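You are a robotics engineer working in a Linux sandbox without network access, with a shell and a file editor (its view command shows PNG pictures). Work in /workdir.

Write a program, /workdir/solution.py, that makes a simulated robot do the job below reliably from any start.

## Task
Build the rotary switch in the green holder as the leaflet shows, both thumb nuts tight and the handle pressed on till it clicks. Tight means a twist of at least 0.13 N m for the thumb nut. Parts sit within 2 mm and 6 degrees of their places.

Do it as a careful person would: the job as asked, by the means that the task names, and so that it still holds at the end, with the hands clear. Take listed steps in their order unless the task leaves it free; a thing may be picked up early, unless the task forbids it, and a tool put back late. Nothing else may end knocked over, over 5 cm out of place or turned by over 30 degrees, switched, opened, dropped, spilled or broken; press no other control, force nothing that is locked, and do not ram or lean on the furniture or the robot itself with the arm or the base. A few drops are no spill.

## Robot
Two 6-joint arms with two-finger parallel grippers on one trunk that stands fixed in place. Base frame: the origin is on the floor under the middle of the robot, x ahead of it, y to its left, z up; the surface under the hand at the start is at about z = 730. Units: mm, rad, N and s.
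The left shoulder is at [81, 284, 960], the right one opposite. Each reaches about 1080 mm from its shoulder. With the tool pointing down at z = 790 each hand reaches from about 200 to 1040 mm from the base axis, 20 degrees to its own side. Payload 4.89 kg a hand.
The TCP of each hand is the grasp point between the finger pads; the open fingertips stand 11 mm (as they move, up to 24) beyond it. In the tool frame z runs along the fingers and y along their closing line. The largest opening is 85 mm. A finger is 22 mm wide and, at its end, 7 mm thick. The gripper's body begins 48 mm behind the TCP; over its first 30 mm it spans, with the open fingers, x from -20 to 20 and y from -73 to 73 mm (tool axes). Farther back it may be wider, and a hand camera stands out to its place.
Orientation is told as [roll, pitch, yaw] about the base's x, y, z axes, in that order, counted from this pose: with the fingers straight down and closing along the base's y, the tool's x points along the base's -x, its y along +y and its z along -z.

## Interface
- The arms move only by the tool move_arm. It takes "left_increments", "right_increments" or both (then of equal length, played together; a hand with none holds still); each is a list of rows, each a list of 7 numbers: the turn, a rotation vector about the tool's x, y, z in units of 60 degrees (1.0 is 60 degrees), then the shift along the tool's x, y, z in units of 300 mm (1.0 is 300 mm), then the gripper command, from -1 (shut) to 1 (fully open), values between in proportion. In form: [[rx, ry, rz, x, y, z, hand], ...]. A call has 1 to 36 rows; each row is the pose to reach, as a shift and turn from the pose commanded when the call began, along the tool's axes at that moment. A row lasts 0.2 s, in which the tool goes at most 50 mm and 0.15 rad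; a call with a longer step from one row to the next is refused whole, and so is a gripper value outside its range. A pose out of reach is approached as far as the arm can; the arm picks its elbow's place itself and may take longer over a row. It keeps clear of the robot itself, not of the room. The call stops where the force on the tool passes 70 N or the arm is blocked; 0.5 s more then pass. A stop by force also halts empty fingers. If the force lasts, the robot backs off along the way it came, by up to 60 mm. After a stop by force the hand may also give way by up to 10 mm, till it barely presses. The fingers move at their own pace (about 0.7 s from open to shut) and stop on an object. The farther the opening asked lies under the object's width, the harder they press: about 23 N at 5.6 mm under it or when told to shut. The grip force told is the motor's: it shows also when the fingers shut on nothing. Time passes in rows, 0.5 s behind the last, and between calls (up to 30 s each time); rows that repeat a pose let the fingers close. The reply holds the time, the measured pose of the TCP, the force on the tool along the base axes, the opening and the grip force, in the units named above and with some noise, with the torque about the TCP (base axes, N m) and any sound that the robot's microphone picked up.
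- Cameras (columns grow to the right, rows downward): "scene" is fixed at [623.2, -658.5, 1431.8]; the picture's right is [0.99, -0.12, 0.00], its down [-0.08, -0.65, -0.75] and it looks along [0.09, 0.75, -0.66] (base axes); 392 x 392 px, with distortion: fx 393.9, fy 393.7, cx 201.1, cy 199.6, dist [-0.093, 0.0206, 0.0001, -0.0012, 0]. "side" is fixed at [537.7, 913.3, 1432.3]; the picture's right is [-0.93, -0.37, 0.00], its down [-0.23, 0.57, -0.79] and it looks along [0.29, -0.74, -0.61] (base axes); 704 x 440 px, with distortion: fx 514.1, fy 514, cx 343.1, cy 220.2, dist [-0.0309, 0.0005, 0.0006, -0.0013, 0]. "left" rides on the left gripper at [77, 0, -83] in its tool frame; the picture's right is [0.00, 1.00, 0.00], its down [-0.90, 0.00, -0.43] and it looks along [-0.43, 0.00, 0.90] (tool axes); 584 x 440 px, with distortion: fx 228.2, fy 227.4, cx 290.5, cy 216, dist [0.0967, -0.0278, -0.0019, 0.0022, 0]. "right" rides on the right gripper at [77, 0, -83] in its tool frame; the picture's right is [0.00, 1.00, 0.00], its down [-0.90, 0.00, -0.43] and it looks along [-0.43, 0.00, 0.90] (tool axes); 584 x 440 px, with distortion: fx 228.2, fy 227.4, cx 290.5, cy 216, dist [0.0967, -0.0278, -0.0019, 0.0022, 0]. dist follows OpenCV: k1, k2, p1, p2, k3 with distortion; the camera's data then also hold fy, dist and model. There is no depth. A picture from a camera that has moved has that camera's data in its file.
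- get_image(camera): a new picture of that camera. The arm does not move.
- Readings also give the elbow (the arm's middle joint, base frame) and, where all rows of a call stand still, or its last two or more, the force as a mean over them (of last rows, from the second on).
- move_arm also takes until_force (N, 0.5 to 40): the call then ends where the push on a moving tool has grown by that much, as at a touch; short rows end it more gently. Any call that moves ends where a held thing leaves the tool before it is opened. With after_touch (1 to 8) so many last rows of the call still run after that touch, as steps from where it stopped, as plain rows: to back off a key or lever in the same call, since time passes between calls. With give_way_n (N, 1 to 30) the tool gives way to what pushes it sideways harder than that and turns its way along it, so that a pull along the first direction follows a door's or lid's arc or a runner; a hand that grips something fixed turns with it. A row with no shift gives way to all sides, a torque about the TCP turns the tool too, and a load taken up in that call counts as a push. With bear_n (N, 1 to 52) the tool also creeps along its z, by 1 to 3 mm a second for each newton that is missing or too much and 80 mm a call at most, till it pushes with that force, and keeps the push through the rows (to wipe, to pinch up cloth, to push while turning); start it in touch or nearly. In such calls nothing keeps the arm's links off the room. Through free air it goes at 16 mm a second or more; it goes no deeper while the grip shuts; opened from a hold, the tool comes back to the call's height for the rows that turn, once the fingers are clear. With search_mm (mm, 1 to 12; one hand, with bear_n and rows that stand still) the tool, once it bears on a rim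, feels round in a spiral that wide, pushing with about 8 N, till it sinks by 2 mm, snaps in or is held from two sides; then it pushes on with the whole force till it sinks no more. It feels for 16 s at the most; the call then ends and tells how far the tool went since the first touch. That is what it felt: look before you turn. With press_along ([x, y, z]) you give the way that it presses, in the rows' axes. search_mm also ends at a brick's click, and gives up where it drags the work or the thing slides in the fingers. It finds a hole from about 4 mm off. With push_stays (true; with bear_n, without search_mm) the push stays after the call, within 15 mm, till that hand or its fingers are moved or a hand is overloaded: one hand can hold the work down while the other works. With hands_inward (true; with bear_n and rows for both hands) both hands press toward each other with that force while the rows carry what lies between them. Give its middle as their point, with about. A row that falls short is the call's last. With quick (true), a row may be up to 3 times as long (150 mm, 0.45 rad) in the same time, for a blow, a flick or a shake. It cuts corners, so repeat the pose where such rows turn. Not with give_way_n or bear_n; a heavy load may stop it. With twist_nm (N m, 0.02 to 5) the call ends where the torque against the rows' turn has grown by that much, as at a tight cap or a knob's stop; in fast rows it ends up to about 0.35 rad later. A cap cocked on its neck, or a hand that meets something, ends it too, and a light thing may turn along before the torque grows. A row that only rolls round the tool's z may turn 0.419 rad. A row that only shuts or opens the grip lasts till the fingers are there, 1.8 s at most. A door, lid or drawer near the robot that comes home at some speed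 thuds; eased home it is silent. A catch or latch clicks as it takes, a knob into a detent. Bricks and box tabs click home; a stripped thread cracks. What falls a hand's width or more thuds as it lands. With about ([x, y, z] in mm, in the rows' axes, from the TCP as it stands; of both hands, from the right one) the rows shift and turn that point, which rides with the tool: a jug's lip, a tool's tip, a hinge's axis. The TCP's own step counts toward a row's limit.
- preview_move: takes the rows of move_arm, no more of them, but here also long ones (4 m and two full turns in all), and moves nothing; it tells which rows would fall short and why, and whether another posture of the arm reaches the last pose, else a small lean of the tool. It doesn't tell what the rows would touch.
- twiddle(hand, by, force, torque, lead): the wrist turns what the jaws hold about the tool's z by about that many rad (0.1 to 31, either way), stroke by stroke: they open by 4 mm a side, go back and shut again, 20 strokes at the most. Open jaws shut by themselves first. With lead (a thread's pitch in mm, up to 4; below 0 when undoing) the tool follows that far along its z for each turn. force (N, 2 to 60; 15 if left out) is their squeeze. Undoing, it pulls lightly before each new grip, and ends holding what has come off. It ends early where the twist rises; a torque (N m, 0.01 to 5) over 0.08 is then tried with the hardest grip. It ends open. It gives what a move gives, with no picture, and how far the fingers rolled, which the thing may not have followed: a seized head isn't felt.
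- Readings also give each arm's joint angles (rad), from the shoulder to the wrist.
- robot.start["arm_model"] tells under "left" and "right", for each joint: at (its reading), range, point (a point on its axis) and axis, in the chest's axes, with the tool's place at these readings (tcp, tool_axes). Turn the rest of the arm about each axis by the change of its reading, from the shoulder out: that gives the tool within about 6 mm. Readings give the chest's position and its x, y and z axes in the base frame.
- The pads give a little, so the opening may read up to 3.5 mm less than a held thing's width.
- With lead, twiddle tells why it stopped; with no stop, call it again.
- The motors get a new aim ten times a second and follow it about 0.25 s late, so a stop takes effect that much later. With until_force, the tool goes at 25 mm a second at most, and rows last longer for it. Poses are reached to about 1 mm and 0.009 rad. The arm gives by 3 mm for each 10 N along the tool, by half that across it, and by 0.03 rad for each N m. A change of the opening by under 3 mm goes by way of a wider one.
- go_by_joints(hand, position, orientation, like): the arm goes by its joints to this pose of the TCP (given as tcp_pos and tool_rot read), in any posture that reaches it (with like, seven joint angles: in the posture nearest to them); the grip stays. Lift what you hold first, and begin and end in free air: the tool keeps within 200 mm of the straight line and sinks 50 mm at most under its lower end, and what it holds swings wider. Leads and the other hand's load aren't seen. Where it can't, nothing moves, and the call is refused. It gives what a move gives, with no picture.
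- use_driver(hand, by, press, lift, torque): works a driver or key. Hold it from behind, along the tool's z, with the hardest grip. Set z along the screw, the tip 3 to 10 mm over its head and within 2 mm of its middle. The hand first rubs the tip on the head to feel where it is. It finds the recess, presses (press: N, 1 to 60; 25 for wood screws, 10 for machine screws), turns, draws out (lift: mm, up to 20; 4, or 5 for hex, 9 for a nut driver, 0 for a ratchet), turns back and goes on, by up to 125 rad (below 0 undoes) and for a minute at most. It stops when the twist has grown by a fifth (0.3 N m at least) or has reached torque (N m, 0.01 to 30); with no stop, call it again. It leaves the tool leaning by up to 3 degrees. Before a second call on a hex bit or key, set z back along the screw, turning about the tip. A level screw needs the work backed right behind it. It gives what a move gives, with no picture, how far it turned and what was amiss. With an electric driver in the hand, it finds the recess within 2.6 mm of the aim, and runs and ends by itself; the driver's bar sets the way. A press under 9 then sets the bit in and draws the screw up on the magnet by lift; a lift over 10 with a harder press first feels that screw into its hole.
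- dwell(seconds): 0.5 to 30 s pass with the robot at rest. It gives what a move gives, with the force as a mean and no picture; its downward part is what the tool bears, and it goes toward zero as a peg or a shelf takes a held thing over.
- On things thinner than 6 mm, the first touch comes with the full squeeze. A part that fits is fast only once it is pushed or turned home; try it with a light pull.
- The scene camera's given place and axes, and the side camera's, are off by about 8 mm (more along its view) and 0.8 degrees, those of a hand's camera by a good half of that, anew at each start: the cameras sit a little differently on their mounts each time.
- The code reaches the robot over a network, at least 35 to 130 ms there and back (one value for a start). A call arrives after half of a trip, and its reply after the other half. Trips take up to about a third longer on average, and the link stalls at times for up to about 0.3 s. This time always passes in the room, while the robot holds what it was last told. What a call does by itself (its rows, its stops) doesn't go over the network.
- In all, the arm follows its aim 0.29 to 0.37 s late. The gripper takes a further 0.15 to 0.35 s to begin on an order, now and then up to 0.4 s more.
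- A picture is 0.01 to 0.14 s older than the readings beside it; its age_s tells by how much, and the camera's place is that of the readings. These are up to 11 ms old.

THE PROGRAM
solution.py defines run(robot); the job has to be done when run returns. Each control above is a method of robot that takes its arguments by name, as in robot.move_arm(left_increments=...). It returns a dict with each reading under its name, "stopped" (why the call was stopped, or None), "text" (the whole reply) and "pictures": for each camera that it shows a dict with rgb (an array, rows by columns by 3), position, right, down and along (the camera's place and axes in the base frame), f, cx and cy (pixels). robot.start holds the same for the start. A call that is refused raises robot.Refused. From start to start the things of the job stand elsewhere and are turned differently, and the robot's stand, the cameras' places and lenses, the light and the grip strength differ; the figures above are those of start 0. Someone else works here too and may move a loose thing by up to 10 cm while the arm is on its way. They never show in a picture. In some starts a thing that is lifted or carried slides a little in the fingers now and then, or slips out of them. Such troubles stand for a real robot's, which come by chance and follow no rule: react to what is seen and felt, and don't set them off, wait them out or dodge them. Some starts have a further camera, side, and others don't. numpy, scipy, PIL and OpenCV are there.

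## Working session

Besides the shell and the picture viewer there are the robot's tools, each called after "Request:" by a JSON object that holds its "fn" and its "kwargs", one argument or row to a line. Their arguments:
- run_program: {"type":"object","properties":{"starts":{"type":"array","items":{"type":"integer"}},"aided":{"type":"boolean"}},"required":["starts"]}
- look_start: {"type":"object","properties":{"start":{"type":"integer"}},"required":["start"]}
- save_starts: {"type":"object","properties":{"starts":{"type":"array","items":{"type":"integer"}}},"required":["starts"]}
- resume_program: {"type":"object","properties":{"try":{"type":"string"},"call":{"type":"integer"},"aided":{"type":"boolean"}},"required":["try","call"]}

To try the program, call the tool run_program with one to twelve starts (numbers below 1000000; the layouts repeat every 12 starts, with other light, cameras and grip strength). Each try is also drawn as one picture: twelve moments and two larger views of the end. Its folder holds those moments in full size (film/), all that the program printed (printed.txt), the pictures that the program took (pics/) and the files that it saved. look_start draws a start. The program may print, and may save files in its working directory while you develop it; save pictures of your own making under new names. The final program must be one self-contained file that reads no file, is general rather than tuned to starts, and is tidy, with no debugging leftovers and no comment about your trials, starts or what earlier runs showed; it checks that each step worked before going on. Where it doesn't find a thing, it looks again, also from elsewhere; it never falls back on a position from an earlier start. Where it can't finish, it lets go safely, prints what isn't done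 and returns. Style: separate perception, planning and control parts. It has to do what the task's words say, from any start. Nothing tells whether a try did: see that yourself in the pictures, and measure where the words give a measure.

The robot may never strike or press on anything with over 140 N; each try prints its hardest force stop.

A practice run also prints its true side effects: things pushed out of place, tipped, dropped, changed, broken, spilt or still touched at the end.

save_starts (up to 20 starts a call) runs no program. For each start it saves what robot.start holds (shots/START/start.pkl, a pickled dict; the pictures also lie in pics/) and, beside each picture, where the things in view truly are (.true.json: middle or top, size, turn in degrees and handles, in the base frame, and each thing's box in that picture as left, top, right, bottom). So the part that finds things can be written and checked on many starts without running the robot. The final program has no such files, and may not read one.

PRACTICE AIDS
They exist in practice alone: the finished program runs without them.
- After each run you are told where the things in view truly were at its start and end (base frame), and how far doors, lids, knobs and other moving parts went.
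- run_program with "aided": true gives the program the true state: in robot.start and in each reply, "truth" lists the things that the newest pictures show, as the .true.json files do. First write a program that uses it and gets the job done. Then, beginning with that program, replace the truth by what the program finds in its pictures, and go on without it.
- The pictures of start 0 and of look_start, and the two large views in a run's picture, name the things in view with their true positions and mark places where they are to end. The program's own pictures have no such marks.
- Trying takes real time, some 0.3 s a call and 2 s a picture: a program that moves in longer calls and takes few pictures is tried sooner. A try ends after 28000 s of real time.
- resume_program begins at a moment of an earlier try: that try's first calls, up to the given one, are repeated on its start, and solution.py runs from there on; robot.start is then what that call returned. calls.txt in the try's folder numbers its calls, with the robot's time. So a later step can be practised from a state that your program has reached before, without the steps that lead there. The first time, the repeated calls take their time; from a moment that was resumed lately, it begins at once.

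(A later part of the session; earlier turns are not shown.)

```bash
cd /workdir; cat src/e_bench.py src/f_planning.py
```

```text
def overlap(a, b):
    """Whether two things could not both be where they were seen."""
    return bool(distance_between(a.pose, b.pose) < a.shape.radius + b.shape.radius + 2
                and (a.covers(b.skin, 1.0).any() or b.covers(a.skin, 1.0).any()))


class Bench:
    """What is known about the things on the table."""

    SIDE_LIMITS = (-580.0, 525.0)       # counted from the holder, the neighbours' tall things begin here
    KIT_LIMITS = (-520.0, 430.0)        # and their small ones here

    def __init__(self, holder, leaflet, steps):
        self.holder, self.leaflet = holder, leaflet
        self.stand = self.spindle = None
        self.missing = [step.shape for step in steps]
        self.fitted = []
        self.sightings = []
        self.specks = []

    @property
    def settled(self):
        """The things that stay where they are."""
        return [thing for thing in (self.holder, self.stand, *self.fitted) if thing]

    def seat(self, step):
        return self.holder.pose @ step.seat

    def note(self, looks, size):
        """Takes in what views show within squares; looks are pairs of a view and its square's middle."""
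        if not self.stand:
            self.stand = find_fixture(looks, STAND, size, [self.holder, self.leaflet])
            self.spindle = self.stand and Thing(SPINDLE, self.stand.pose @ SPINDLE_IN_STAND)
        known = [self.leaflet, *self.settled, *filter(None, [self.spindle])]
        shapes = [shape for shape in dict.fromkeys(self.missing) if shape is not SPINDLE]
        found = []
        for view, middle in looks:
            things, places = find_parts(view, shapes, middle, size, known)
            found += filter(self._may_be_ours, things)
            self.specks += places
        views = [view for view, _ in looks]
        fresh = [cross_check(views, thing, known) for thing in without_repeats(found)]
        self.sightings = without_repeats(self.sightings + [thing for thing in fresh if thing.score > 0.2])

    def _may_be_ours(self, thing):
        side = thing.pose.p[1] - self.holder.pose.p[1]
        return thing.shape.radius > 25 or self.KIT_LIMITS[0] < side < self.KIT_LIMITS[1]

    def loose(self):
        """The parts that are still missing, where they most likely are; the surest first."""
        parts = []
        for thing in self.sightings:
            wanted = sum(p.shape is thing.shape for p in parts) < self.missing.count(thing.shape)
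            if wanted and not any(overlap(thing, other) for other in [*parts, *self.settled]):
                parts.append(thing)
        return [*filter(None, [self.spindle]), *parts]

    def forget(self, thing):
        """Drops all that was seen at the thing's place."""
        if thing.shape is SPINDLE:
            self.spindle = None
        self.sightings = [other for other in self.sightings if not thing.covers(other.pose.p, 3.0)]
        self.specks = [place for place in self.specks if not thing.covers(place, 8.0)]

    def confirm(self, thing):
        """Takes the thing as surely there."""
        self.forget(thing)
        if thing.shape is SPINDLE:
            self.spindle = thing
        else:
            self.sightings.insert(0, thing)
        thing.score = 1.0

    def mark_fitted(self, thing):
        self.fitted.append(thing)
        self.missing.remove(thing.shape)

    def surroundings(self):
        """Points on the leaflet, on the cheeks that prop it, and on the bounds toward the neighbours."""
        board = self.leaflet.skin
        rim = board[np.abs(self.leaflet.pose.local(board)[:, 1]) > 209][::8]
        cheeks = np.concatenate([rim - UP * drop for drop in range(12, 260, 12)])
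        bounds = [(x, y, z) for x in range(-100, 400, 20) for y in self.SIDE_LIMITS for z in range(40, 340, 20)]
        return np.concatenate([board, cheeks[cheeks[:, 2] > TABLE], self.holder.pose.p + bounds])

    def obstacles(self, without=None):
        """Points on everything that the hand has to keep clear of."""
        things = [thing for thing in self.settled + self.loose() if thing is not without]
        return np.concatenate([self.surroundings(), *(thing.skin for thing in things)])


# ======================================================================================
# Planning
# ======================================================================================

CLEAR_HEIGHT = TABLE + 115      # over everything that stands on the table
CARRYING_HEIGHT = TABLE + 30    # over the loose parts
PARKING = {'left': Pose((420, 470, 1050), FINGERS_DOWN), 'right': Pose((420, -470, 1050), FINGERS_DOWN)}
HALF_TURN = Pose(R=about_z(np.pi))
RELEASE = 6.0                   # how much wider than a fitted part the fingers open
NUT_SWEEP = 1.7                 # a longer stroke would bring a finger to the spindle


def line_of_poses(start, goal, yaws, shift, angle):
    """Poses from start (left out) to goal, at most shift and angle apart; yaws are both ends' yaws."""
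    leans = [yaw_and_lean(p.R)[1] for p in (start, goal)]
    swing = np.hypot(yaws[1] - yaws[0], norm(leans[1] - leans[0])) * 1.05
    count = max(1, int(np.ceil(max(norm(goal.p - start.p) / shift, swing / angle))))
    return [Pose(start.p + (goal.p - start.p) * t,
                 tool_axes(yaws[0] + (yaws[1] - yaws[0]) * t, leans[0] + (leans[1] - leans[0]) * t))
            for t in np.arange(1, count + 1) / count]


def box_distance(points, boxes):
    outside = np.maximum(np.maximum(boxes[:, 0] - points[:, None], points[:, None] - boxes[:, 1]), 0)
    return float(norm(outside).min(initial=40.0))


def clearance(tool, gap, points, load=None):
    """The least distance from the hand and its load (a Thing in the tool frame) to any of the points."""
    local = tool.local(points)
    local = local[(np.abs(local[:, 0]) < 130) & (np.abs(local[:, 1]) < 110) & (local[:, 2] < 130)]
    room = box_distance(load.pose.local(local), load.shape.box[None]) if load else 40.0
    local[:, 1] = np.abs(local[:, 1])
    return min(room, box_distance(local[local[:, 2] < 50], hand_boxes(gap)))


def lowest_point(tool, gap, load=None):
    corners = [(x, s * y, z) for box in hand_boxes(gap) for x, y, z in product(*box.T) for s in SIDES]
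    if load:
        corners += list(load.pose.apply(list(product(*load.shape.box.T))))
    return tool.apply(corners)[:, 2].min()


def nearby(points, pose, distance=230):
    return points[norm((points - pose.p)[:, :2]) < distance]


def viewing_pose(kinematics, target, distance, obstacles, yaw=0.0, slant=(0.0, -0.35)):
    """A tool pose that shows the target at the given slant (x, y) from the camera's axis, or None.

    Of the poses that are in reach and clear, it is the one nearest to upright and to the given yaw.
    """
    ray = CAMERA_IN_TOOL.p + CAMERA_IN_TOOL.R @ unit(np.array([*slant, 1.0])) * distance
    outward = unit((target - kinematics.shoulder)[:2])
    options = sorted(product(np.arange(0, 0.8, 0.1), np.radians(np.arange(-180, 180, 20))),
                     key=lambda o: 4 * o[0] + abs(o[1]) / 2)
    for lean, change in options:
        axes = tool_axes(yaw + change, outward * lean)
        pose = Pose(target - axes @ ray, axes)
        pose = pose.raised(max(0.0, CLEAR_HEIGHT - lowest_point(pose, FULL_GAP)))
        if (kinematics.reaches(pose) and kinematics.stretch(pose) < 0.98
                and clearance(pose, FULL_GAP, obstacles) > 25):
            return pose
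    return None


def route(kinematics, start, goal, gap, obstacles, floor, load=None):
    """Poses from straight over start to straight over goal that clear all in between, or None.

    A load is carried no higher than it has to be. Where the straight way is shut, the hand draws back first.
    """
    ends = [(pose, clearance(pose, gap, obstacles, load)) for pose in (start, goal)]

    def safe_height(pose):
        margin = min(10.0, *(room + distance_between(pose, end) / 3 - 0.5 for end, room in ends))
        rise = floor - lowest_point(pose, gap, load)
        near = nearby(obstacles, pose)
        heights = pose.p[2] + (rise if load else max(rise, 0.0)) + np.arange(0, 200, 10)
        return next((z for z in heights if clearance(pose.at_height(z), gap, near, load) >= max(margin, 0.5)), 2000)

    for back_first, back_last in ((0, 0), (60, 0), (0, 60), (70, 70), (140, 0), (0, 140), (150, 150)):
        corners = [start, start.shifted((-back_first, 0, 0)), goal.shifted((-back_last, 0, 0)), goal]
        poses = [start]
        for a, b in zip(corners, corners[1:]):
            poses += line_of_poses(a, b, [kinematics.unwound_yaw(a), kinematics.unwound_yaw(b)], 22.0, 0.13)
        heights = np.array([safe_height(pose) for pose in poses])
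        heights[[0, -1]] = np.maximum(heights[[0, -1]], (start.p[2], goal.p[2]))
        heights = np.max([heights, np.r_[heights[1:], 0], np.r_[0, heights[:-1]]], 0)
        poses = [pose.at_height(z) for pose, z in zip(poses, heights)]
        if kinematics.reaches(*poses):
            return poses
    return None


@dataclass
class Pick:
    """One way of taking a part."""
    side: str
    grip: Grip
    pitch: float
    source: Pose        # the part, turned to the one of its like poses that the grip refers to
    opening: float
    cost: float

    @property
    def hold(self):
        return self.grip.hold(self.pitch)


@dataclass
class Transfer:
    """A part, its pick and where it then goes: to its seat (final) or to a handier place on the table."""
    part: Thing
    pick: Pick
    target: Pose
    final: bool


def like_poses(shape, pose):
    """The poses in which a part looks the same."""
    count = 2 if shape.symmetry else 12
    return [pose @ Pose(R=about_z(2 * np.pi * k / count)) for k in range(count)]


def hover_pose(shape, source, grip, hold):
    """Where the hand waits and looks before it takes a part: drawn back along its fingers."""
    tool = source @ hold
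    return tool.shifted(-tool.R[:, 2] * (shape.height - grip.tip + 24))


def lift_height(shape):
    return 26.0 if shape is SPINDLE else 14.0


class TransferPlanner:
    """Chooses the arm and the hold for a part, and a stop on the table if no one hold does it all."""

    def __init__(self, kinematics, bench):
        self.kinematics, self.bench = kinematics, bench

    def plan(self, step, busy_side):
        """A transfer for one of the step's parts, straight to the seat if possible; None if none can be taken."""
        parts, seatings = [part for part in self.bench.loose() if part.shape is step.shape], self._seatings(step)
        for planner, part in product((self._to_seat, self._to_table), parts if seatings else ()):
            transfer = planner(part, seatings, self.bench.obstacles(part), busy_side)
            if transfer:
                return transfer
        return None

    def rescue(self, steps, busy_side):
        """A transfer that takes a part away before the growing stack shuts it in; None if there is no need."""
        for part in self.bench.loose():
            last = max(index for index, step in enumerate(steps) if step.shape is part.shape)
            if last == 0 or part.shape is SPINDLE or distance_between(part.pose, self.bench.holder.pose) > 160:
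                continue
            stack = [Thing(step.shape, self.bench.seat(step)) for step in steps[:last]]
            later = np.concatenate([self.bench.surroundings(), *(thing.skin for thing in self.bench.settled + stack)])
            if not any(self._shifting_picks(part, later, busy_side)):
                transfer = self._to_table(part, self._seatings(steps[last]), self.bench.obstacles(part), busy_side,
                                          later)
                if transfer:
                    return transfer
        return None

    def resting_place(self, side, shape, hold, width, near):
        """Where a held part can be put down, or None."""
        obstacles = self.bench.obstacles()
        return next((place for place in self._free_places(shape, near, obstacles)
                     if self._can_put_down(side, place @ hold, width, obstacles)), None)

    def _strain(self, side, *poses):
        """A cost for poses near the arm's limits; None if one is beyond them or near the other hand."""
        kinematics = self.kinematics[side]
        other = next(pose for name, pose in PARKING.items() if name != side)
        if not kinematics.reaches(*poses) or min(distance_between(pose, other) for pose in poses) < 270:
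            return None
        return max(100 * max(kinematics.stretch(pose) - 0.96, 0) + 0.2 * abs(kinematics.roll(pose)) for pose in poses)

    def _seatings(self, step):
        """For each (side, grip, pitch) with which the part can be fitted: the cost and the seat."""
        seat, seatings = self.bench.seat(step), {}
        obstacles = nearby(self.bench.obstacles(), seat)
        if step.shape is NUT:
            seat = seat @ Pose(R=about_z(NUT_SWEEP / 2))
        most = {NUT: 0, SPINDLE: 7}.get(step.shape, 2)
        for (rank, grip), pitch, pose in product(enumerate(FITTING_GRIPS[step.shape]), np.arange(-most, most + 1) / 10,
                                                 (seat, seat @ HALF_TURN)):
            tool = pose @ grip.hold(pitch)
            way = [tool.raised(z) for z in np.linspace(0, step.waiting_height - step.seat.p[2] + 8, 8)]
            if step.shape is NUT:
                way.append(tool @ Pose(R=about_z(NUT_SWEEP)))
            if min(clearance(at, grip.width + extra, obstacles) for at in way for extra in (0, RELEASE)) < 0.5:
                continue
            for side in self.kinematics:
                strain, key = self._strain(side, *way), (side, grip, pitch)
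                if strain is not None and strain + 2 * rank < seatings.get(key, (np.inf,))[0]:
                    seatings[key] = strain + 2 * rank, pose
        return seatings

    def _picks(self, part, ways, obstacles, busy_side):
        """Yields the picks that are in reach and clear; ways are triples of side, grip and pitch."""
        obstacles, own = nearby(obstacles, part.pose, 330), part.skin
        for (side, grip, pitch), source in product(ways, like_poses(part.shape, part.pose)):
            hold = grip.hold(pitch)
            tool, hover = source @ hold, hover_pose(part.shape, source, grip, hold)
            strain = self._strain(side, tool, hover, tool.raised(lift_height(part.shape) + 12))
            if strain is None or lowest_point(tool, grip.width) < TABLE + 1:
                continue
            way = [tool.shifted((hover.p - tool.p) * share) for share in (0.0, 0.3, 0.65, 1.0)]
            for extra in (22, 14, 8):
                opening = min(grip.width + extra, FULL_GAP)
                room = min(clearance(pose, opening, obstacles) for pose in way)
                if room >= 3 + extra / 8 and clearance(tool, opening, own) >= 1.5:
                    cost = strain + 15 * abs(pitch) + (22 - extra) / 8 + max(10 - room, 0) / 3
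                    yield Pick(side, grip, pitch, source, opening, cost + 0.7 * (side != busy_side))
                    break

    def _to_seat(self, part, seatings, obstacles, busy_side):
        options = [(pick, *seatings[pick.side, pick.grip, pick.pitch])
                   for pick in self._picks(part, seatings, obstacles, busy_side)]
        if not options:
            return None
        pick, _, seat = min(options, key=lambda option: option[0].cost + option[1])
        return Transfer(part, pick, seat, True)

    def _free_places(self, shape, near, obstacles):
        """Poses on the open table before the holder, the handiest first."""
        holder = self.bench.holder.pose
        taken = np.concatenate([obstacles, np.reshape(self.bench.specks, (-1, 3))])[:, :2]
        places = [holder.p + (x, y, 0) for x in range(-250, -60, 20) for y in range(-260, 261, 20)]
        places = [place for place in places if norm(taken - place[:2]).min() > shape.radius + 32]
        places.sort(key=lambda place: norm(place - near.p) + norm(place - holder.p))
        return [Pose.upright(*place, holder.yaw + k * np.pi / 4) for place in places
                for k in (0, 4, 2, 6, 1, 3, 5, 7)]

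    def _can_put_down(self, side, tool, width, obstacles):
        strain = self._strain(side, tool, tool.raised(50))
        return strain is not None and strain < 2 and clearance(tool, min(width + 14, FULL_GAP), obstacles) > 6

    def _shifting_picks(self, part, obstacles, busy_side):
        ways = [(side, grip, pitch * 0.16) for pitch in sorted(range(-5, 6), key=abs)
                for side, grip in product(self.kinematics, shifting_grips(part.shape))]
        return self._picks(part, ways, obstacles, busy_side)

    def _to_table(self, part, seatings, obstacles, busy_side, later=None):
        """A transfer to a place from which the part can go to its seat, among the obstacles of later."""
        if part.shape is SPINDLE:
            return None
        picks = sorted(self._shifting_picks(part, obstacles, busy_side), key=lambda pick: pick.cost)[:6]
        later = obstacles if later is None else np.concatenate([obstacles, later])
        stops = ((pick, place) for place in self._free_places(part.shape, part.pose, obstacles) for pick in picks
                 if self._can_put_down(pick.side, place @ pick.hold, pick.grip.width, obstacles))
        return next((Transfer(part, pick, place, False) for pick, place in islice(stops, 60)
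                     if self._to_seat(Thing(part.shape, place), seatings, later, pick.side)), None)
```

```bash
cd /workdir; cat src/g_control.py src/h_job.py
```

```text
# ======================================================================================
# Control
# ======================================================================================

class Trouble(Exception):
    """Something did not go as planned."""


class Arm:
    """One arm with its gripper and camera. Goals are poses of the TCP in the base frame."""

    ROW_SHIFT = 40.0
    ROW_TURN = 0.14
    ROWS_PER_CALL = 30
    TURN_PER_CALL = 2.6

    def __init__(self, robot, side):
        self.robot, self.side = robot, side
        self.readings = dict(robot.start)
        self.kinematics = Kinematics(robot.start['arm_model'][side], np.array(robot.start['chest position']))
        self.mount = CameraMount()
        self.aim = self.pose            # the pose last commanded
        self.opening = FULL_GAP         # the opening to command
        self.load = None                # the Thing in the fingers, in the tool frame
        self.load_width = 0.0

    def _reading(self, name):
        return np.array(self.readings[f'{self.side}_{name}'], float)

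    @property
    def pose(self):
        return Pose(self._reading('tcp_pos'),
                    Rotation.from_euler('xyz', self._reading('tool_rot')).as_matrix() @ FINGERS_DOWN)

    @property
    def gap(self):
        return float(self._reading('finger_gap'))

    @property
    def force(self):
        return self._reading('wrist_force')

    @property
    def twist(self):
        """The torque against a positive roll of the tool."""
        return float(-self._reading('torque') @ self.aim.R[:, 2])

    @property
    def holding(self):
        return self.load is not None and self.gap > self.load_width - 4

    @property
    def span(self):
        """The gap that the fingers have or are about to have."""
        return self.load_width if self.load else self.opening

    def _send(self, poses, **options):
        """One call of move_arm through the given poses. Returns why it was stopped, or None."""
        grip = float(np.clip(2 * self.opening / FULL_GAP - 1, -1, 1))
        steps = [self.aim.inverse() @ pose for pose in poses]
        rows = [[*map(float, turn_vector(s.R) / (np.pi / 3)), *map(float, s.p / 300), grip] for s in steps]
        try:
            reply = self.robot.move_arm(**{f'{self.side}_increments': rows}, **options)
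        except self.robot.Refused as refusal:
            raise Trouble(f'a move was refused: {refusal}') from refusal
        self.readings.update(reply)
        self.aim = self.pose if reply['stopped'] or 'bear_n' in options else poses[-1]
        if self.load and self.opening == 0 and not self.holding:
            raise Trouble(f'the {self.load.shape.name} left the fingers')
        return reply['stopped']

    def _line(self, start, goal, row_shift):
        """Poses from start to goal, a row apart."""
        yaws = [self.kinematics.unwound_yaw(p) for p in (start, goal)]
        return line_of_poses(start, goal, yaws, row_shift, self.ROW_TURN)

    def move(self, *goals, rest=2, row_shift=ROW_SHIFT, **options):
        """Goes through the goals in straight lines. Returns why it was stopped, or None."""
        miss = self.aim.inverse() @ self.pose
        if norm(miss.p) > 7 or norm(turn_vector(miss.R)) > 0.03:
            self.aim = self.pose
        poses = []
        for goal in goals:
            poses += self._line(poses[-1] if poses else self.aim, goal, row_shift)
        while poses:
            turns = [norm(turn_vector(self.aim.R.T @ p.R)) for p in poses[:self.ROWS_PER_CALL]]
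            count = next((i for i, angle in enumerate(turns) if angle > self.TURN_PER_CALL), len(turns))
            batch, poses = poses[:count], poses[count:]
            stopped = self._send(batch + ([] if poses else batch[-1:] * rest), **options)
            if stopped:
                return stopped
        return None

    def go(self, *goals, **options):
        """Like move, for ways that should be free."""
        stopped = self.move(*goals, **options)
        if stopped or norm(self.pose.p - goals[-1].p) > 12:
            raise Trouble(f'the {self.side} hand did not get through ({stopped or "it fell short"})')

    def shift(self, by):
        """A slow, straight move out of a tight place."""
        self.go(self.aim.shifted(by), row_shift=14.0)

    def feel(self, by, force):
        """Moves until it meets the force. Returns whether it did."""
        return bool(self.move(self.aim.shifted(by), until_force=force))

    def settle(self, goal, tolerance=0.35, point=(0.0, 0.0, 0.0)):
        """Repeats small corrections until a point of the tool frame is where the goal puts it."""
        for attempt in range(8):
            error = goal.apply(point) - self.pose.apply(point)
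            if norm(error) > 12 or norm(self.force) > 15:
                raise Trouble(f'the {self.side} hand cannot settle on its place')
            if norm(error[:2]) < tolerance + 0.06 * attempt and abs(error[2]) < 1.2:
                return
            self._send([Pose(self.aim.p + error * (1.0 if norm(error) > 2 else 0.6), goal.R)])

    def search_downward(self, width, force):
        """Feels round in a spiral for the way down."""
        down = [float(v) for v in self.aim.R.T @ -UP]
        self._send([self.aim] * 3, bear_n=force, search_mm=width, press_along=down)

    def roll_to(self, goal, opening, row_turn=0.4, **options):
        """Sets the fingers, then rolls round the tool's axis. Returns why it was stopped, or None."""
        self.opening = opening
        angle = (self.aim.inverse() @ goal).yaw
        angles = np.linspace(-angle, 0, int(np.ceil(abs(angle) / row_turn)) + 1)
        return self._send([goal @ Pose(R=about_z(a)) for a in angles], **options)

    def set_gap(self, gap):
        """Opens or shuts the fingers and waits for them. Returns the gap that they reach."""
        self.opening = gap
        self._send([self.aim])
        return self.gap

    def let_go(self, gap):
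        self.load = None
        self.set_gap(min(gap, FULL_GAP))

    def heard(self, sound):
        return sound in self.readings['text']

    def look(self):
        picture = self.robot.get_image(camera=self.side)['pictures'][self.side]
        return View(picture, self.mount, self.gap)


class Team:
    """Both arms: one works while the other stays parked."""

    def __init__(self, robot):
        self.arms = {side: Arm(robot, side) for side in PARKING}
        self.arm = self.arms['left']
        self.bench = None

    @property
    def obstacles(self):
        return self.bench.obstacles() if self.bench else np.zeros((0, 3))

    def use(self, side):
        if side != self.arm.side:
            self.park()
            self.arm = self.arms[side]
        return self.arm

    def park(self):
        self.arm.opening = FULL_GAP
        self.travel(PARKING[self.arm.side])

    def travel(self, goal):
        """Takes the working hand to the goal, over and round all that is known."""
        arm, obstacles = self.arm, self.obstacles
        for floor in (CARRYING_HEIGHT,) if arm.load else (CLEAR_HEIGHT, CARRYING_HEIGHT + 7):
            poses = route(arm.kinematics, arm.aim, goal, arm.span, obstacles, floor, arm.load)
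            if poses:
                return arm.go(poses[0], *poses, poses[-1], goal, rest=3)
        raise Trouble(f'the {arm.side} hand has no clear way')

    def view(self, target, distance, yaw=0.0, slant=(0.0, -0.35)):
        """A picture of the target by the working hand, or None if that cannot get there."""
        pose = viewing_pose(self.arm.kinematics, target, distance, self.obstacles, yaw, slant)
        if pose is None:
            return None
        self.arm.opening = FULL_GAP
        self.travel(pose)
        return self.arm.look()


# ======================================================================================
# The job
# ======================================================================================

class Scout:
    """Takes the hands to where they can see, and keeps the bench's record up to date."""

    OVERVIEWS = ((600, 60), (700, 200), (520, -40))                 # x and y toward the hand's own side
    CALIBRATION_VIEWS = ((-2.6, (0, -0.35), 200), (-1.57, (0.5, -0.4), 230), (-0.6, (-0.5, -0.15), 230),
                         (0.4, (0, -0.05), 205), (1.57, (-0.5, -0.45), 230), (2.6, (0.45, -0.15), 230))
    TILES = tuple((x, y, 0) for y in (-340, -115, 110, 335) for x in (-220, -30, 160))      # from the holder
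    TILE_SIZE = 380

    def __init__(self, team, steps):
        self.team, self.steps = team, steps

    @property
    def bench(self):
        return self.team.bench

    def get_bearings(self):
        """Finds the holder and the leaflet, learns how the hand cameras sit, and finds the parts."""
        self.team.use('right')
        holders, looks = [], []
        for side in ('left', 'right'):
            self.team.use(side)
            overview = self._overview()
            holders.append(self._calibrate())
            self.bench.holder.pose = mean_pose(holders)
            self.bench.leaflet = find_leaflet([overview], self.bench.holder.pose)
            looks += self._tile_views(side, np.zeros(3), 0.0)
        self.bench.note(looks, self.TILE_SIZE)

    def _overview(self):
        arm = self.team.arm
        for x, y in self.OVERVIEWS:
            self.team.travel(Pose((x, y if arm.side == 'left' else -y, 1080), tool_axes(0.0, (0.45, 0.0))))
            view = arm.look()
            if self.bench:
                return view
            holder = find_fixture([(view, np.array([750, arm.aim.p[1], TABLE]))], HOLDER, 620)
            if holder:
                self.team.bench = Bench(holder, find_leaflet([view], holder.pose), self.steps)
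                return view
        raise Trouble('the green holder is not in sight')

    def _calibrate(self):
        """Learns the working hand's camera mount from the holder. Returns the holder's pose."""
        arm, holder = self.team.arm, self.bench.holder.pose
        heading = arm.kinematics.heading(Pose(holder.p, FINGERS_DOWN))
        for offset in (0.0, 0.3):
            views, tools = [], []
            for yaw, slant, distance in self.CALIBRATION_VIEWS:
                view = self.team.view(holder.p + UP * HOLDER.height, distance, heading + yaw + offset, slant)
                if view:
                    views.append(view)
                    tools.append(arm.pose)
            if len(views) >= 4:
                arm.mount.correction = Pose()
                arm.mount.match_readings(views, tools)
                pose, scores = calibrate(views, HOLDER, holder)
                if np.median(scores) > 0.45:
                    return pose
        raise Trouble(f'the {arm.side} camera does not show the holder well enough')

    def _tile_views(self, side, offset, yaw):
        middles = [self.bench.holder.pose.p + tile + offset for tile in self.TILES]
        looks = [(self.team.view(middle, 240, yaw), middle) for middle in middles
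                 if (middle[1] > 0) == (side == 'left')]
        return [look for look in looks if look[0]]

    def survey_again(self, count):
        """Looks over the whole table anew, from other places each time."""
        looks = []
        for side in sorted(PARKING, key=lambda name: name != self.team.arm.side):
            self.team.use(side)
            looks += self._tile_views(side, about_z(2.0 * count) @ (50, 0, 0), 1.2 * (-1) ** count)
        self.bench.sightings = []
        self.bench.note(looks, self.TILE_SIZE)

    def look_round(self, place):
        """Looks at the table round a place from two sides."""
        middle = np.array([*place[:2], TABLE])
        heading = self.team.arm.kinematics.heading(Pose(middle, FINGERS_DOWN))
        views = [self.team.view(middle, 230, heading + yaw) for yaw in (-1.0, 1.0)]
        self.bench.note([(view, middle) for view in views if view], 330)

    def look_at(self, part):
        """The part as the working hand sees it from close by; None if it is no longer there."""
        view, bench = self.team.arm.look(), self.bench
        if part.shape is SPINDLE:
            pose, score = refine([view], STAND, part.pose @ SPINDLE_IN_STAND.inverse(), cover=[part])
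            return Thing(SPINDLE, pose @ SPINDLE_IN_STAND) if score > 0.3 else part
        return identify(view, part, bench.missing, bench.settled)


class Builder:
    """Does the leaflet's steps, one after the other."""

    ROUNDS_PER_STEP = 6
    SEATED = 1.8            # a part that ends higher over its seat than this is not in it
    LIGHT_GRIP = 13.5       # on a nut this opening slips long before the thread can come to harm
    STROKE_GAP = 24.0
    NUT_TWIST = 0.2

    def __init__(self, robot):
        self.team = Team(robot)
        self.to_do = leaflet_steps()
        self.scout = Scout(self.team, self.to_do)
        self.planner = None
        self.surveys = 0

    @property
    def arm(self):
        return self.team.arm

    @property
    def bench(self):
        return self.team.bench

    def build(self):
        self.scout.get_bearings()
        self.planner = TransferPlanner({side: arm.kinematics for side, arm in self.team.arms.items()}, self.bench)
        while self.to_do:
            self._do(self.to_do[0])
            self.to_do.pop(0)

    def _do(self, step):
        for _ in range(self.ROUNDS_PER_STEP):
            try:
                if self._advance(step):
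                    return
            except Trouble as trouble:
                print(f'{step.name}: {trouble}')
                self._recover()
        raise Trouble(f'the {step.name} could not be fitted')

    def _advance(self, step):
        """Moves one part, or looks for one. Returns whether the step is done."""
        plan = self.planner.rescue(self.to_do, self.arm.side) or self.planner.plan(step, self.arm.side)
        if not plan:
            self.surveys += 1
            if self.surveys > 1:
                raise SystemError
            self.scout.survey_again(self.surveys)
            return False
        if not self._take(plan.part, plan.pick):
            return False
        if plan.final:
            self._fit(step, plan.target)
        else:
            self._put_down(plan.target)
        return plan.final

    def _take(self, part, pick):
        """Picks the part up. Returns False, with the record put right, if it is not where it was."""
        arm, shape = self.team.use(pick.side), part.shape
        arm.opening = pick.opening
        self.team.travel(hover_pose(shape, pick.source, pick.grip, pick.hold))
        seen = self.scout.look_at(Thing(shape, pick.source))
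        self.bench.forget(part)
        if seen:
            self.bench.confirm(seen)
        else:
            self.scout.look_round(part.pose.p)
        if not seen or seen.shape is not shape or not close_to(seen.pose, pick.source, 3.0, 0.12):
            return False
        tool = seen.pose @ pick.hold
        arm.settle(hover_pose(shape, seen.pose, pick.grip, pick.hold), 1.0)
        if arm.feel(tool.p - arm.pose.p, 6) and norm(arm.pose.p - tool.p) > 2.5:
            raise Trouble(f'the fingers met something beside the {shape.name}')
        arm.settle(tool, 0.5)
        if not -3.5 < arm.set_gap(0) - pick.grip.width < 1.5:
            raise Trouble(f'the fingers shut to {arm.gap} mm on the {shape.name}')
        place = arm.pose.local(seen.pose.p) * (1, 0, 1)
        arm.load, arm.load_width = Thing(shape, Pose(place, pick.hold.inverse().R)), pick.grip.width
        self.bench.forget(seen)
        arm.shift(UP * lift_height(shape))
        return True

    def _put_down(self, place):
        arm = self.arm
        load, tool = arm.load, place @ arm.load.pose.inverse()
        self.team.travel(tool.raised(16))
        if not arm.feel(UP * -25, 4) or arm.pose.p[2] > tool.p[2] + 10:
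            raise Trouble(f'the {load.shape.name} did not come to rest on the table')
        arm.let_go(arm.load_width + 14)
        self.bench.confirm(Thing(load.shape, place))
        arm.shift(-arm.aim.R[:, 2] * (load.shape.height + 12))

    def _fit(self, step, seat):
        arm = self.arm
        self.team.travel(seat.at_height(TABLE + step.waiting_height) @ arm.load.pose.inverse())
        view = arm.look()
        seat = true_seat(view, step, seat, self.bench.settled, arm.load)
        self._slide_in(step, seat)
        if step.shape is NUT:
            self._screw_down()
            seat = seat.at_height(TABLE + PLATE_TOP)
        elif step.shape is HANDLE:
            self._press_home(seat)
        arm.let_go(arm.load_width + RELEASE)
        arm.shift(UP * (TABLE + SPINDLE_TOP + 22 - lowest_point(arm.aim, arm.opening)))
        self._check_fitted(Thing(step.shape, seat))

    def _height_over(self, seat):
        return (self.arm.pose @ self.arm.load.pose).p[2] - seat.p[2]

    def _slide_in(self, step, seat):
        """Lowers the held part into its seat, feeling for the way wherever it stands on a rim."""
        arm = self.arm
        allowed = self.SEATED + (step.entry - step.seat.p[2] - 6 if step.shape is HANDLE else 0)
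        over_entry = seat.at_height(TABLE + step.entry + 2) @ arm.load.pose.inverse()
        for width in (3, 4.5):
            arm.settle(over_entry.at_height(arm.pose.p[2]), 1.2)
            if arm.feel(UP * (over_entry.p[2] - arm.pose.p[2]), 6) and arm.pose.p[2] > over_entry.p[2] + 4:
                raise Trouble(f'the {step.shape.name} met something over its place')
            arm.settle(over_entry, point=arm.load.pose.p)
            for _ in range(3):
                arm.feel(UP * -(self._height_over(seat) + 3), 6)
                height = self._height_over(seat)
                if height < allowed:
                    return
                arm.search_downward(width, 8)
                if self._height_over(seat) > height - 1.5:
                    break
            arm.shift(UP * (over_entry.p[2] + 4 - arm.pose.p[2]))
        raise Trouble(f'the {step.shape.name} does not go into its seat')

    def _screw_down(self):
        """Turns the held nut down in strokes, lightly at first, until it resists with more than is asked."""
        arm = self.arm
        start = arm.aim.raised(-0.5)
        end = start @ Pose(R=about_z(NUT_SWEEP))
        free_strokes = int((THREAD_START - PLATE_TOP) / NUT_PITCH * 2 * np.pi / NUT_SWEEP)
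        for stroke in range(free_strokes):
            arm.roll_to(end, self.LIGHT_GRIP if stroke else 0)
            arm.roll_to(start, self.STROKE_GAP)
        stops = 0
        for _ in range(16):
            arm.set_gap(0)
            stopped = arm.roll_to(end, 0, 0.08 if stops else 0.2, twist_nm=self.NUT_TWIST)
            stops = stops + 1 if stopped else 0
            if stops == 2:
                return
            arm.roll_to(start, self.STROKE_GAP)
        raise Trouble('the nut does not come tight')

    def _press_home(self, seat):
        arm = self.arm
        for force in (12, 20, 28, 36):
            arm.feel(UP * -(self._height_over(seat) + 12), force)
            if arm.heard('click'):
                return
        raise Trouble('the handle does not click')

    def _check_fitted(self, thing):
        self.arm.set_gap(FULL_GAP)
        seen = seated_pose([self.arm.look()], thing, self.bench.settled)
        self.bench.mark_fitted(thing)

    def _recover(self):
        """Gets the working hand free and empty, and the record right again."""
        arm = self.arm
        if arm.holding:
            hold = arm.load.pose.inverse()
            place = self.planner.resting_place(arm.side, arm.load.shape, hold, arm.load_width, arm.pose)
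            if place and arm.load.shape is not SPINDLE:
                return self._put_down(place)
        lost = arm.load
        arm.let_go(max(arm.gap + 8, arm.opening))
        arm.shift(UP * 30)
        self.scout.look_round(arm.pose.p)
        if lost and lost.shape is SPINDLE:
            self.bench.confirm(Thing(SPINDLE, self.bench.stand.pose @ SPINDLE_IN_STAND))

    def finish(self):
        """Leaves both hands empty and clear of the work."""
        self.team.park()


def run(robot):
    builder = Builder(robot)
    try:
        builder.build()
    except (Trouble, SystemError) as trouble:
        print(f'Giving up: {trouble}. Not done: {", ".join(step.name for step in builder.to_do)}.')
    builder.finish()
```

```bash
cd /workdir/dev; cat build.py ed.py x_log.py x_drop.py x_nut.py show.py drops.py t_fall.py off.py lg.sh
```

```text
import sys,glob
s=''.join(open(f).read() for f in sorted(glob.glob('/workdir/src/*.py')))
for f in sys.argv[1:]: s+='\n\n'+open(f'/workdir/dev/{f}.py').read()
open('/workdir/solution.py','w').write(s.rstrip('\n')+'\n'); compile(s,'solution.py','exec'); print(len(s.splitlines()),'lines')
def sub(f,a,b):
    f='/workdir/src/'+f; s=open(f).read(); assert s.count(a)==1,(f,s.count(a),a); open(f,'w').write(s.replace(a,b))
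def between(f,a,b,new):
    """replaces from the start of a up to (not including) b"""
    f='/workdir/src/'+f; s=open(f).read(); assert s.count(a)==1,(f,s.count(a),a); i=s.index(a); j=s.index(b,i+1) if b else len(s)
    open(f,'w').write(s[:i]+new+s[j:])
import pickle,os,sys,time,traceback
np.set_printoptions(suppress=True,precision=2,linewidth=250)
LOG=open('log.txt','w'); STATE={'n':0,'t':0.0,'step':'setup','calls':0}
def log(*a): LOG.write(f"[{STATE['calls']} {STATE['t']:.0f}] "+' '.join(str(x) for x in a)+'\n'); LOG.flush()
def fp(p): return f'{p.p} yaw {np.degrees(p.yaw):.1f}'
def dpose(a,b):
    d=a.inverse()@b; return f'{d.p} {np.degrees(turn_vector(d.R))}'
def wrapm(cls,name,before=None,after=None):
    f=getattr(cls,name)
    def g(self,*a,**k):
        if before: before(self,*a,**k)
        r=f(self,*a,**k)
        if after: after(self,r,*a,**k)
        return r
    setattr(cls,name,g)
def brief(a):
    t=a.readings['text']; extra=[l for l in t.split('\n') if not l.startswith(('left_','right_','time','chest','left joints','right joints'))]
    e=' '.join(extra).replace('the force on the tool changed by as much as was asked; the commanded pose now lies on the row\'s line, as far along as the tool got','force')
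    return f"p {a.pose.p} F {a.force} T {a._reading('torque')} gap {a.gap} {a._reading('finger_force')} {e[:400]}"
_send0=Arm._send
def _send(self,poses,**o):
    try: return _send0(self,poses,**o)
    finally:
        STATE['t']=self.readings['time']; STATE['calls']+=1
        who=[f.name for f in traceback.extract_stack()[-6:-1] if f.name not in ('g','move','go')]
        log('    ',self.side[0],'/'.join(who[-2:]),len(poses),{k:v for k,v in o.items() if k!='press_along'} or '',brief(self))
Arm._send=_send
def flat(t):
    if isinstance(t,dict): return [t] if 'name' in t else [x for v in t.values() for x in flat(v)]
    return [x for v in t for x in flat(v)] if isinstance(t,(list,tuple)) else []
def _look(self):
    rep=self.robot.get_image(camera=self.side); pic=rep['pictures'][self.side]; STATE['truth']=flat(rep.get('truth')); STATE['n']+=1; STATE['calls']+=1
    who=[f.name for f in traceback.extract_stack()[-5:-1] if f.name not in ('g','view','<listcomp>')][-1].strip('_')
    name=f"{STATE['n']:03d}_{STATE['step'].replace(' ','')}_{who}"; m=self.mount
    d={k:v for k,v in pic.items() if k!='rgb'}; d['png']=cv2.imencode('.png',pic['rgb'])[1]
    b=STATE.get('team') and STATE['team'].bench
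    th=lambda L:[(t.shape.name,t.pose.p,t.pose.R,t.score) for t in L]
    os.makedirs('v',exist_ok=True)
    pickle.dump(dict(d,tcp=self.pose.p,R=self.pose.R,gap=self.gap,side=self.side,mount=[m.told.p,m.told.R,m.offset,m.correction.p,m.correction.R],
        truth=STATE['truth'],load=self.load and th([self.load]),settled=b and th(b.settled),loose=b and th(b.loose()),leaflet=b and b.leaflet.pose.p),open(f'v/{name}.pkl','wb'))
    log('  LOOK',name); v=View(pic,self.mount,self.gap); STATE['view']=v
    return v
Arm.look=_look
wrapm(Team,'__init__',after=lambda s,r,*a:STATE.update(team=s))
def _b(s,step): STATE['step']=step.name; log('STEP',step.name,'cpu',round(time.process_time()))
wrapm(Builder,'_advance',_b)
wrapm(Builder,'_take',lambda s,part,pick:log(' TAKE',part.shape.name,fp(part.pose),round(part.score,2),pick.side,pick.grip,'pitch',pick.pitch,'open',pick.opening))
wrapm(Builder,'_put_down',lambda s,place:log(' PUT',fp(place)))
wrapm(Builder,'_recover',lambda s:log(' RECOVER',repr(sys.exc_info()[1])))
wrapm(Builder,'_height_over',after=lambda s,r,seat:log('   over',(s.arm.pose@s.arm.load.pose).p-seat.p))
wrapm(Scout,'look_at',after=lambda s,r,part:log('  SEEN',r and (r.shape.name,dpose(part.pose,r.pose),round(r.score,2))))
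wrapm(Scout,'_calibrate',after=lambda s,r:log(' CAL',fp(r),s.team.arm.mount.correction.p,np.degrees(turn_vector(s.team.arm.mount.correction.R))))
def _n(s,r,*a):
    log(' NOTE leaflet',s.leaflet.pose.p-s.holder.pose.p,round(s.leaflet.score,2),'stand',s.stand and fp(s.stand.pose))
    L=s.loose()
    for t in s.sightings[:24]: log('    ',t.shape.name,fp(t.pose),round(t.score,2),'' if t in L else 'unused')
wrapm(Bench,'note',after=_n)
_ts=true_seat
def true_seat(view,step,seat,settled,load):
    r=_ts(view,step,seat,settled,load); exp=view.tool@load.pose
    alongx=abs(load.pose.R[1,0])>.7
    p,sc=refine([view],load.shape,exp,(FIXED,3,FIXED,.1,FIXED,FIXED) if alongx else (3,FIXED,FIXED,FIXED,.1,FIXED),[t for t in settled if t.shape is SPINDLE])
    log('  HELD',step.name,dpose(exp,p),round(sc,2),'as is',round(score_in(view,load.shape,exp),2),'seat moved',dpose(seat,r))
    return r
_sp=seated_pose
def seated_pose(views,thing,settled):
    r=_sp(views,thing,settled); log('  PLACED',thing.shape.name,dpose(thing.pose,r.pose),round(r.score,2)); return r
START=int(os.getcwd().split('start')[-1])
_build=Builder.build
def build(s):
    if START<100: return _build(s)
    rng=np.random.default_rng(START)
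    s.scout.get_bearings()
    P=s.planner=TransferPlanner({side: arm.kinematics for side, arm in s.team.arms.items()}, s.bench)
    B=s.bench; parts=[p for p in B.loose() if p.shape not in (DECK,REAR_PLATE,FRONT_PLATE)]
    parts.sort(key=lambda p:(p.shape is SPINDLE,p.shape is MARKING_PLATE,p.pose.p[1]))
    robot=s.arm.robot; dropped=[]; known=[]
    for n,part in enumerate(parts):
      try:
        STATE['step']=f'drop{n}'
        obs=B.obstacles(part)
        picks=list(P._picks(part,[(sd,FITTING_GRIPS[SPINDLE][0],p) for sd in PARKING for p in (.7,.5,.3,0,-.3,-.5,-.7)],obs,s.arm.side) if part.shape is SPINDLE else P._shifting_picks(part,obs,s.arm.side))
        picks=[p for p in picks if p.side==s.arm.side] or picks
        if not picks: continue
        big=max(abs(p.pitch) for p in picks); picks=[p for p in picks if abs(p.pitch)>big-.2]
        pick=picks[rng.integers(len(picks))]
        if not s._take(part,pick): continue
        arm=s.arm; load=arm.load; obs=B.obstacles(); goal=None
        p2=-np.sign(pick.pitch or 1)*rng.choice([.3,.6,.75]); h=rng.choice([8,30,30,90]) if part.shape is not SPINDLE else 20
        for place in P._free_places(part.shape,part.pose,obs):
            tool=place@pick.grip.hold(p2)
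            tool=tool.raised(TABLE+h-lowest_point(tool,arm.load_width,load))
            if P._can_put_down(arm.side,tool,arm.load_width,obs): goal=tool; break
        if goal is None: s._recover(); continue
        s.team.travel(goal); at=goal@load.pose
        log(' DROP',part.shape.name,pick.grip.along,'turned',round(np.degrees(np.arccos(at.R[2,2]))),'from',h,at.p)
        arm.let_go(arm.load_width+8); arm.shift(UP*20)
        mid=np.array([*at.p[:2],TABLE]); hd=arm.kinematics.heading(Pose(mid,FINGERS_DOWN)); T={}
        _gi=robot.get_image
        def shots(tag,mid,dist,yaws):
            for y in yaws:
                STATE['step']=f'drop{n}{tag}'
                v=s.team.view(mid,dist,hd+y)
                for t in STATE.get('truth') or []:
                    if part.shape.name in t['name'] and not any(norm(np.array(t['centre'][:2])-k)<6 for k in known+[q.pose.p[:2] for q in B.loose()]): T[tuple(t['centre'])]=t
        shots('far',mid,220,(-1.2,1.2))
        if not T: log(' LANDED unknown'); continue
        t=min(T.values(),key=lambda t:norm(np.array(t['centre'])-mid)); c=np.array([*t['centre'][:2],TABLE])
        log(' LANDED',t,'off',c-mid); known.append(c[:2])
        B.confirm(Thing(part.shape,Pose(c))) if part.shape is not SPINDLE else None
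        shots('near',c+UP*5,150,(-2.1,0,2.1))
        dropped.append((n,part.shape.name,t)); pickle.dump(dropped,open('drops.pkl','wb'))
      except Trouble as e:
        log('TROUBLE',e); s._recover()
Builder.build=build
def _after(s,r):
    if len(s.to_do)!=3 or int(os.getcwd().split('start')[-1])!=40: return
    arm=s.arm; log('STRIP TEST'); start=STATE['start']
    for tw in (.25,.3,.35,.45,.6):
        arm.roll_to(start,24); arm.set_gap(0); arm.roll_to(start@Pose(R=about_z(NUT_SWEEP)),0,.08,twist_nm=tw); log('turned',(start.inverse()@arm.pose).yaw)
wrapm(Builder,'_screw_down',lambda s:STATE.update(start=s.arm.aim.raised(-.5)),_after)
from off import *
ALL={s.name:s for s in (*SHAPES.values(),HOLDER,STAND)}
def things(L): return [Thing(ALL.get(n) or next(s for s in EVERY if s.name==n),Pose(p,R),sc) for n,p,R,sc in L or []]
EVERY=[v for v in globals().values() if isinstance(v,Shape)]
def pvf(f):
    p=pickle.load(open(f,'rb')); m=CameraMount(); a=p['mount']; p['rgb']=cv2.imdecode(p['png'],1)
    m.told=Pose(a[0],a[1]); m.offset=a[2]; m.correction=Pose(a[3],a[4]); v=View(p,m,p['gap']); v.raw=p; v.name=os.path.basename(f)[:-4]
    v.settled=things(p['settled']); v.loose=things(p['loose']); v.load=(things(p['load']) or [None])[0]; v.run=f.split('/')[-3]
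    return v
def pvs(run,name): return [pvf(f) for f in sorted(glob.glob(f'/workdir/runs/{run}*/v/{name}*.pkl'))]
def pv(run,name): return pvs(run,name)[0]
def crop(v,z=2,box=(170,140,410,380),gain=1.3):
    im=v.rgb[box[1]:box[3],box[0]:box[2],::-1][::-1,::-1]
    return label(np.ascontiguousarray(np.clip(cv2.resize(im,None,fx=z,fy=z,interpolation=cv2.INTER_CUBIC)*gain,0,255).astype(np.uint8)),v.run[-2:]+' '+v.name)
def around(v,p,r=40,px=300,gain=1.3):
    c=v.project(np.array([p]))[0]; s=px/(2*r); A=np.array([[-s,0,px/2+s*c[0]],[0,-s,px/2+s*c[1]]])
    return label(np.clip(cv2.warpAffine(v.rgb[:,:,::-1].copy(),A,(px,px),flags=cv2.INTER_CUBIC)*gain,0,255).astype(np.uint8),v.run[-2:]+' '+v.name)
if __name__=='__main__':
    save([crop(v,1.6) for a in sys.argv[1:] for v in pvs(*a.split('/'))],4)
from show import *
def drops():
    for d in sorted(glob.glob('/workdir/runs/018_start1*')):
        run=os.path.basename(d)
        for n,name,t in pickle.load(open(d+'/drops.pkl','rb')):
            yield run,n,name,t,pvs(run,f'*_drop{n}near'),pvs(run,f'*_drop{n}far')
if __name__=='__main__':
    ims=[]
    for run,n,name,t,near,far in drops():
        if name=='bridge' and t['tilt']>0:
            for v in near[:3]: 
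                v.name=f"{n} t{t['tilt']} h{t['foot_top_z'][1]-730:.0f}"; ims.append(around(v,np.array(t['centre']),22,150,1.5))
            ims+=[np.zeros_like(ims[0])]*(3-len(near[:3]))
    save(ims,9)
from drops import *
import time
ims=[]; only=sys.argv[1].split(',')
for run,n,name,t,near,far in drops():
    if not any(o in name for o in only): continue
    shape=SHAPES[name]; c=np.array(t['centre']); known=[k for k in far[0].settled+far[0].loose]
    t0=time.time(); mid=np.array([*c[:2],TABLE])+(20,-15,0)
    F=find_fallen([(v,mid) for v in far],shape,260,known); t1=time.time()
    mine=[f for f in F if norm(f.middle-c)<10]
    r=near and fit_again(near,(mine or [Thing(shape,Pose((*c[:2],TABLE)))])[0],known); t2=time.time()
    print(run[-2:],n,name,'tilt',t['tilt'],'h',t['foot_top_z'],'| n',len(F),'rank',mine and (F.index(mine[0]),round(mine[0].score,2),round(np.degrees(mine[0].pose.tilt))),'others',[round(f.score,2) for f in F if f not in mine][:3],'| near',r and (round(np.degrees(r.pose.tilt)),round(r.score,2),round(strip_credit(near,r),2),(r.middle-c).round(1).tolist()),f'{t1-t0:.0f}+{t2-t1:.0f}s',flush=True)
    if r: ims.append(label(overlay(near[0],[(shape,r.pose)],170,1.0),f'{run[-2:]} {n}'))
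save(ims,8)
import sys; sys.path.insert(0,'/workdir/dev')
from lib import *
from truth import truth,holder_of
from sheet import grid
import time
def load(i,f=None):
    D=pickle.load(open(f or f'/workdir/data/s{i}.pkl','rb')); M={s:CameraMount() for s in ('left','right')}; V={}
    for n,p in D.items():
        side='left' if 'left' in n else 'right' if 'right' in n else p.get('side')
        V[n]=View(p,M[side],p['gap']) if side else View(p)
        V[n].side=side; V[n].raw=p
    for s in M:
        vs=[v for n,v in V.items() if v.side==s and n.startswith('cal')]
        if vs: M[s].match_readings(vs,[Pose(v.raw['tcp'],v.raw['R']) for v in vs])
    return V,M
def calibrated(i):
    V,M=load(i); C=pickle.load(open('/workdir/data/cal.pkl','rb'))[i]
    for s in M: M[s].correction=Pose(*C[s][0])
    return V,M,Pose(*C['left'][1])
def overlay(v,items,px=300,gain=1.4,cover=(),pad=1.3,dots=True):
    uv=np.concatenate([picture_edges(v,s,p,cover)[1] for s,p in items])
    if not len(uv): return np.zeros((px,px,3),np.uint8)
    c=(uv.min(0)+uv.max(0))/2; s=px/((uv.max(0)-uv.min(0)).max()*pad+4); A=np.array([[s,0,px/2-s*c[0]],[0,s,px/2-s*c[1]]])
    im=np.clip(cv2.warpAffine(v.rgb[:,:,::-1].copy(),A,(px,px),flags=cv2.INTER_CUBIC)*gain,0,255).astype(np.uint8)
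    if dots:
      for q in uv@A[:,:2].T+A[:,2]: cv2.circle(im,(int(q[0]*16),int(q[1]*16)),12,(255,0,255),-1,cv2.LINE_AA,4)
    return np.ascontiguousarray(im[::-1,::-1])
def label(im,t): cv2.putText(im,t,(3,13),0,.45,(0,255,255),1,cv2.LINE_AA); return im
def save(ims,n,name='a'): cv2.imwrite(f'/workdir/tmp/{name}.png',grid(ims,n))
SHAPES={s.name:s for s in (REAR_PLATE,DECK,RED_CAM,YELLOW_CAM,BLUE_CAM,BRIDGE,FRONT_PLATE,MARKING_PLATE,NUT,HANDLE,SPINDLE)}
def bench(i):
    D=pickle.load(open(f'/workdir/data/bench{i}.pkl','rb')); H=Pose(*D['H'])
    B=Bench(Thing(HOLDER,H),Thing(LEAFLET,Pose(D['L'],LEAFLET_AXES)),leaflet_steps()); B.stand=Thing(STAND,Pose(*D['S']))
    B.sightings=[Thing(SHAPES[n],Pose(p,R),sc) for n,p,R,sc in D['sight']]; B.specks=D['specks']
    B.spindle=Thing(SPINDLE,B.stand.pose@SPINDLE_IN_STAND)
    return B
#!/bin/bash
# lg.sh run pattern nlines [occurrence]
awk -v p="$2" -v k="${4:-1}" '$0~p{c++} c>=k' /workdir/runs/$1*/log.txt | grep -v -E "/settle|^\S+ \S+      [a-z ]+ \[.* yaw" | sed -E 's/ T \[[^]]*\]//; s/; the commanded pose is now the measured one//; s/ +/ /g; s/\[ /[/g' | cut -c1-${W:-200} | head -$3
```

```bash
cd /workdir; grep -n "!=40" solution.py; sed -i 's/!=40: return/!=41: return/' solution.py; grep -n "!=41" solution.py; ls runs | tail -30; grep -n "def _press_home" -A8 solution.py; cat start0/pics/000_scene.true.json 2>/dev/null | head -c 600
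```

```text
1787:    if len(s.to_do)!=3 or int(os.getcwd().split('start')[-1])!=40: return
1787:    if len(s.to_do)!=3 or int(os.getcwd().split('start')[-1])!=41: return
008_start4
008_start5
008_start6
008_start7
008_start8
008_start9
009_start2
010_start2
011_start2
012_start2
013_start2
014_start2
015_start14
015_start17
016_start14
016_start17
017_start24
017_start26
017_start27
017_start28
017_start31
017_start34
018_start110
018_start113
018_start114
018_start115
018_start119
018_start38
018_start40
018_start42
1675:    def _press_home(self, seat):
1676-        arm = self.arm
1677-        for force in (12, 20, 28, 36):
1678-            arm.feel(UP * -(self._height_over(seat) + 12), force)
1679-            if arm.heard('click'):
1680-                return
1681-        raise Trouble('the handle does not click')
1682-
1683-    def _check_fitted(self, thing):
```

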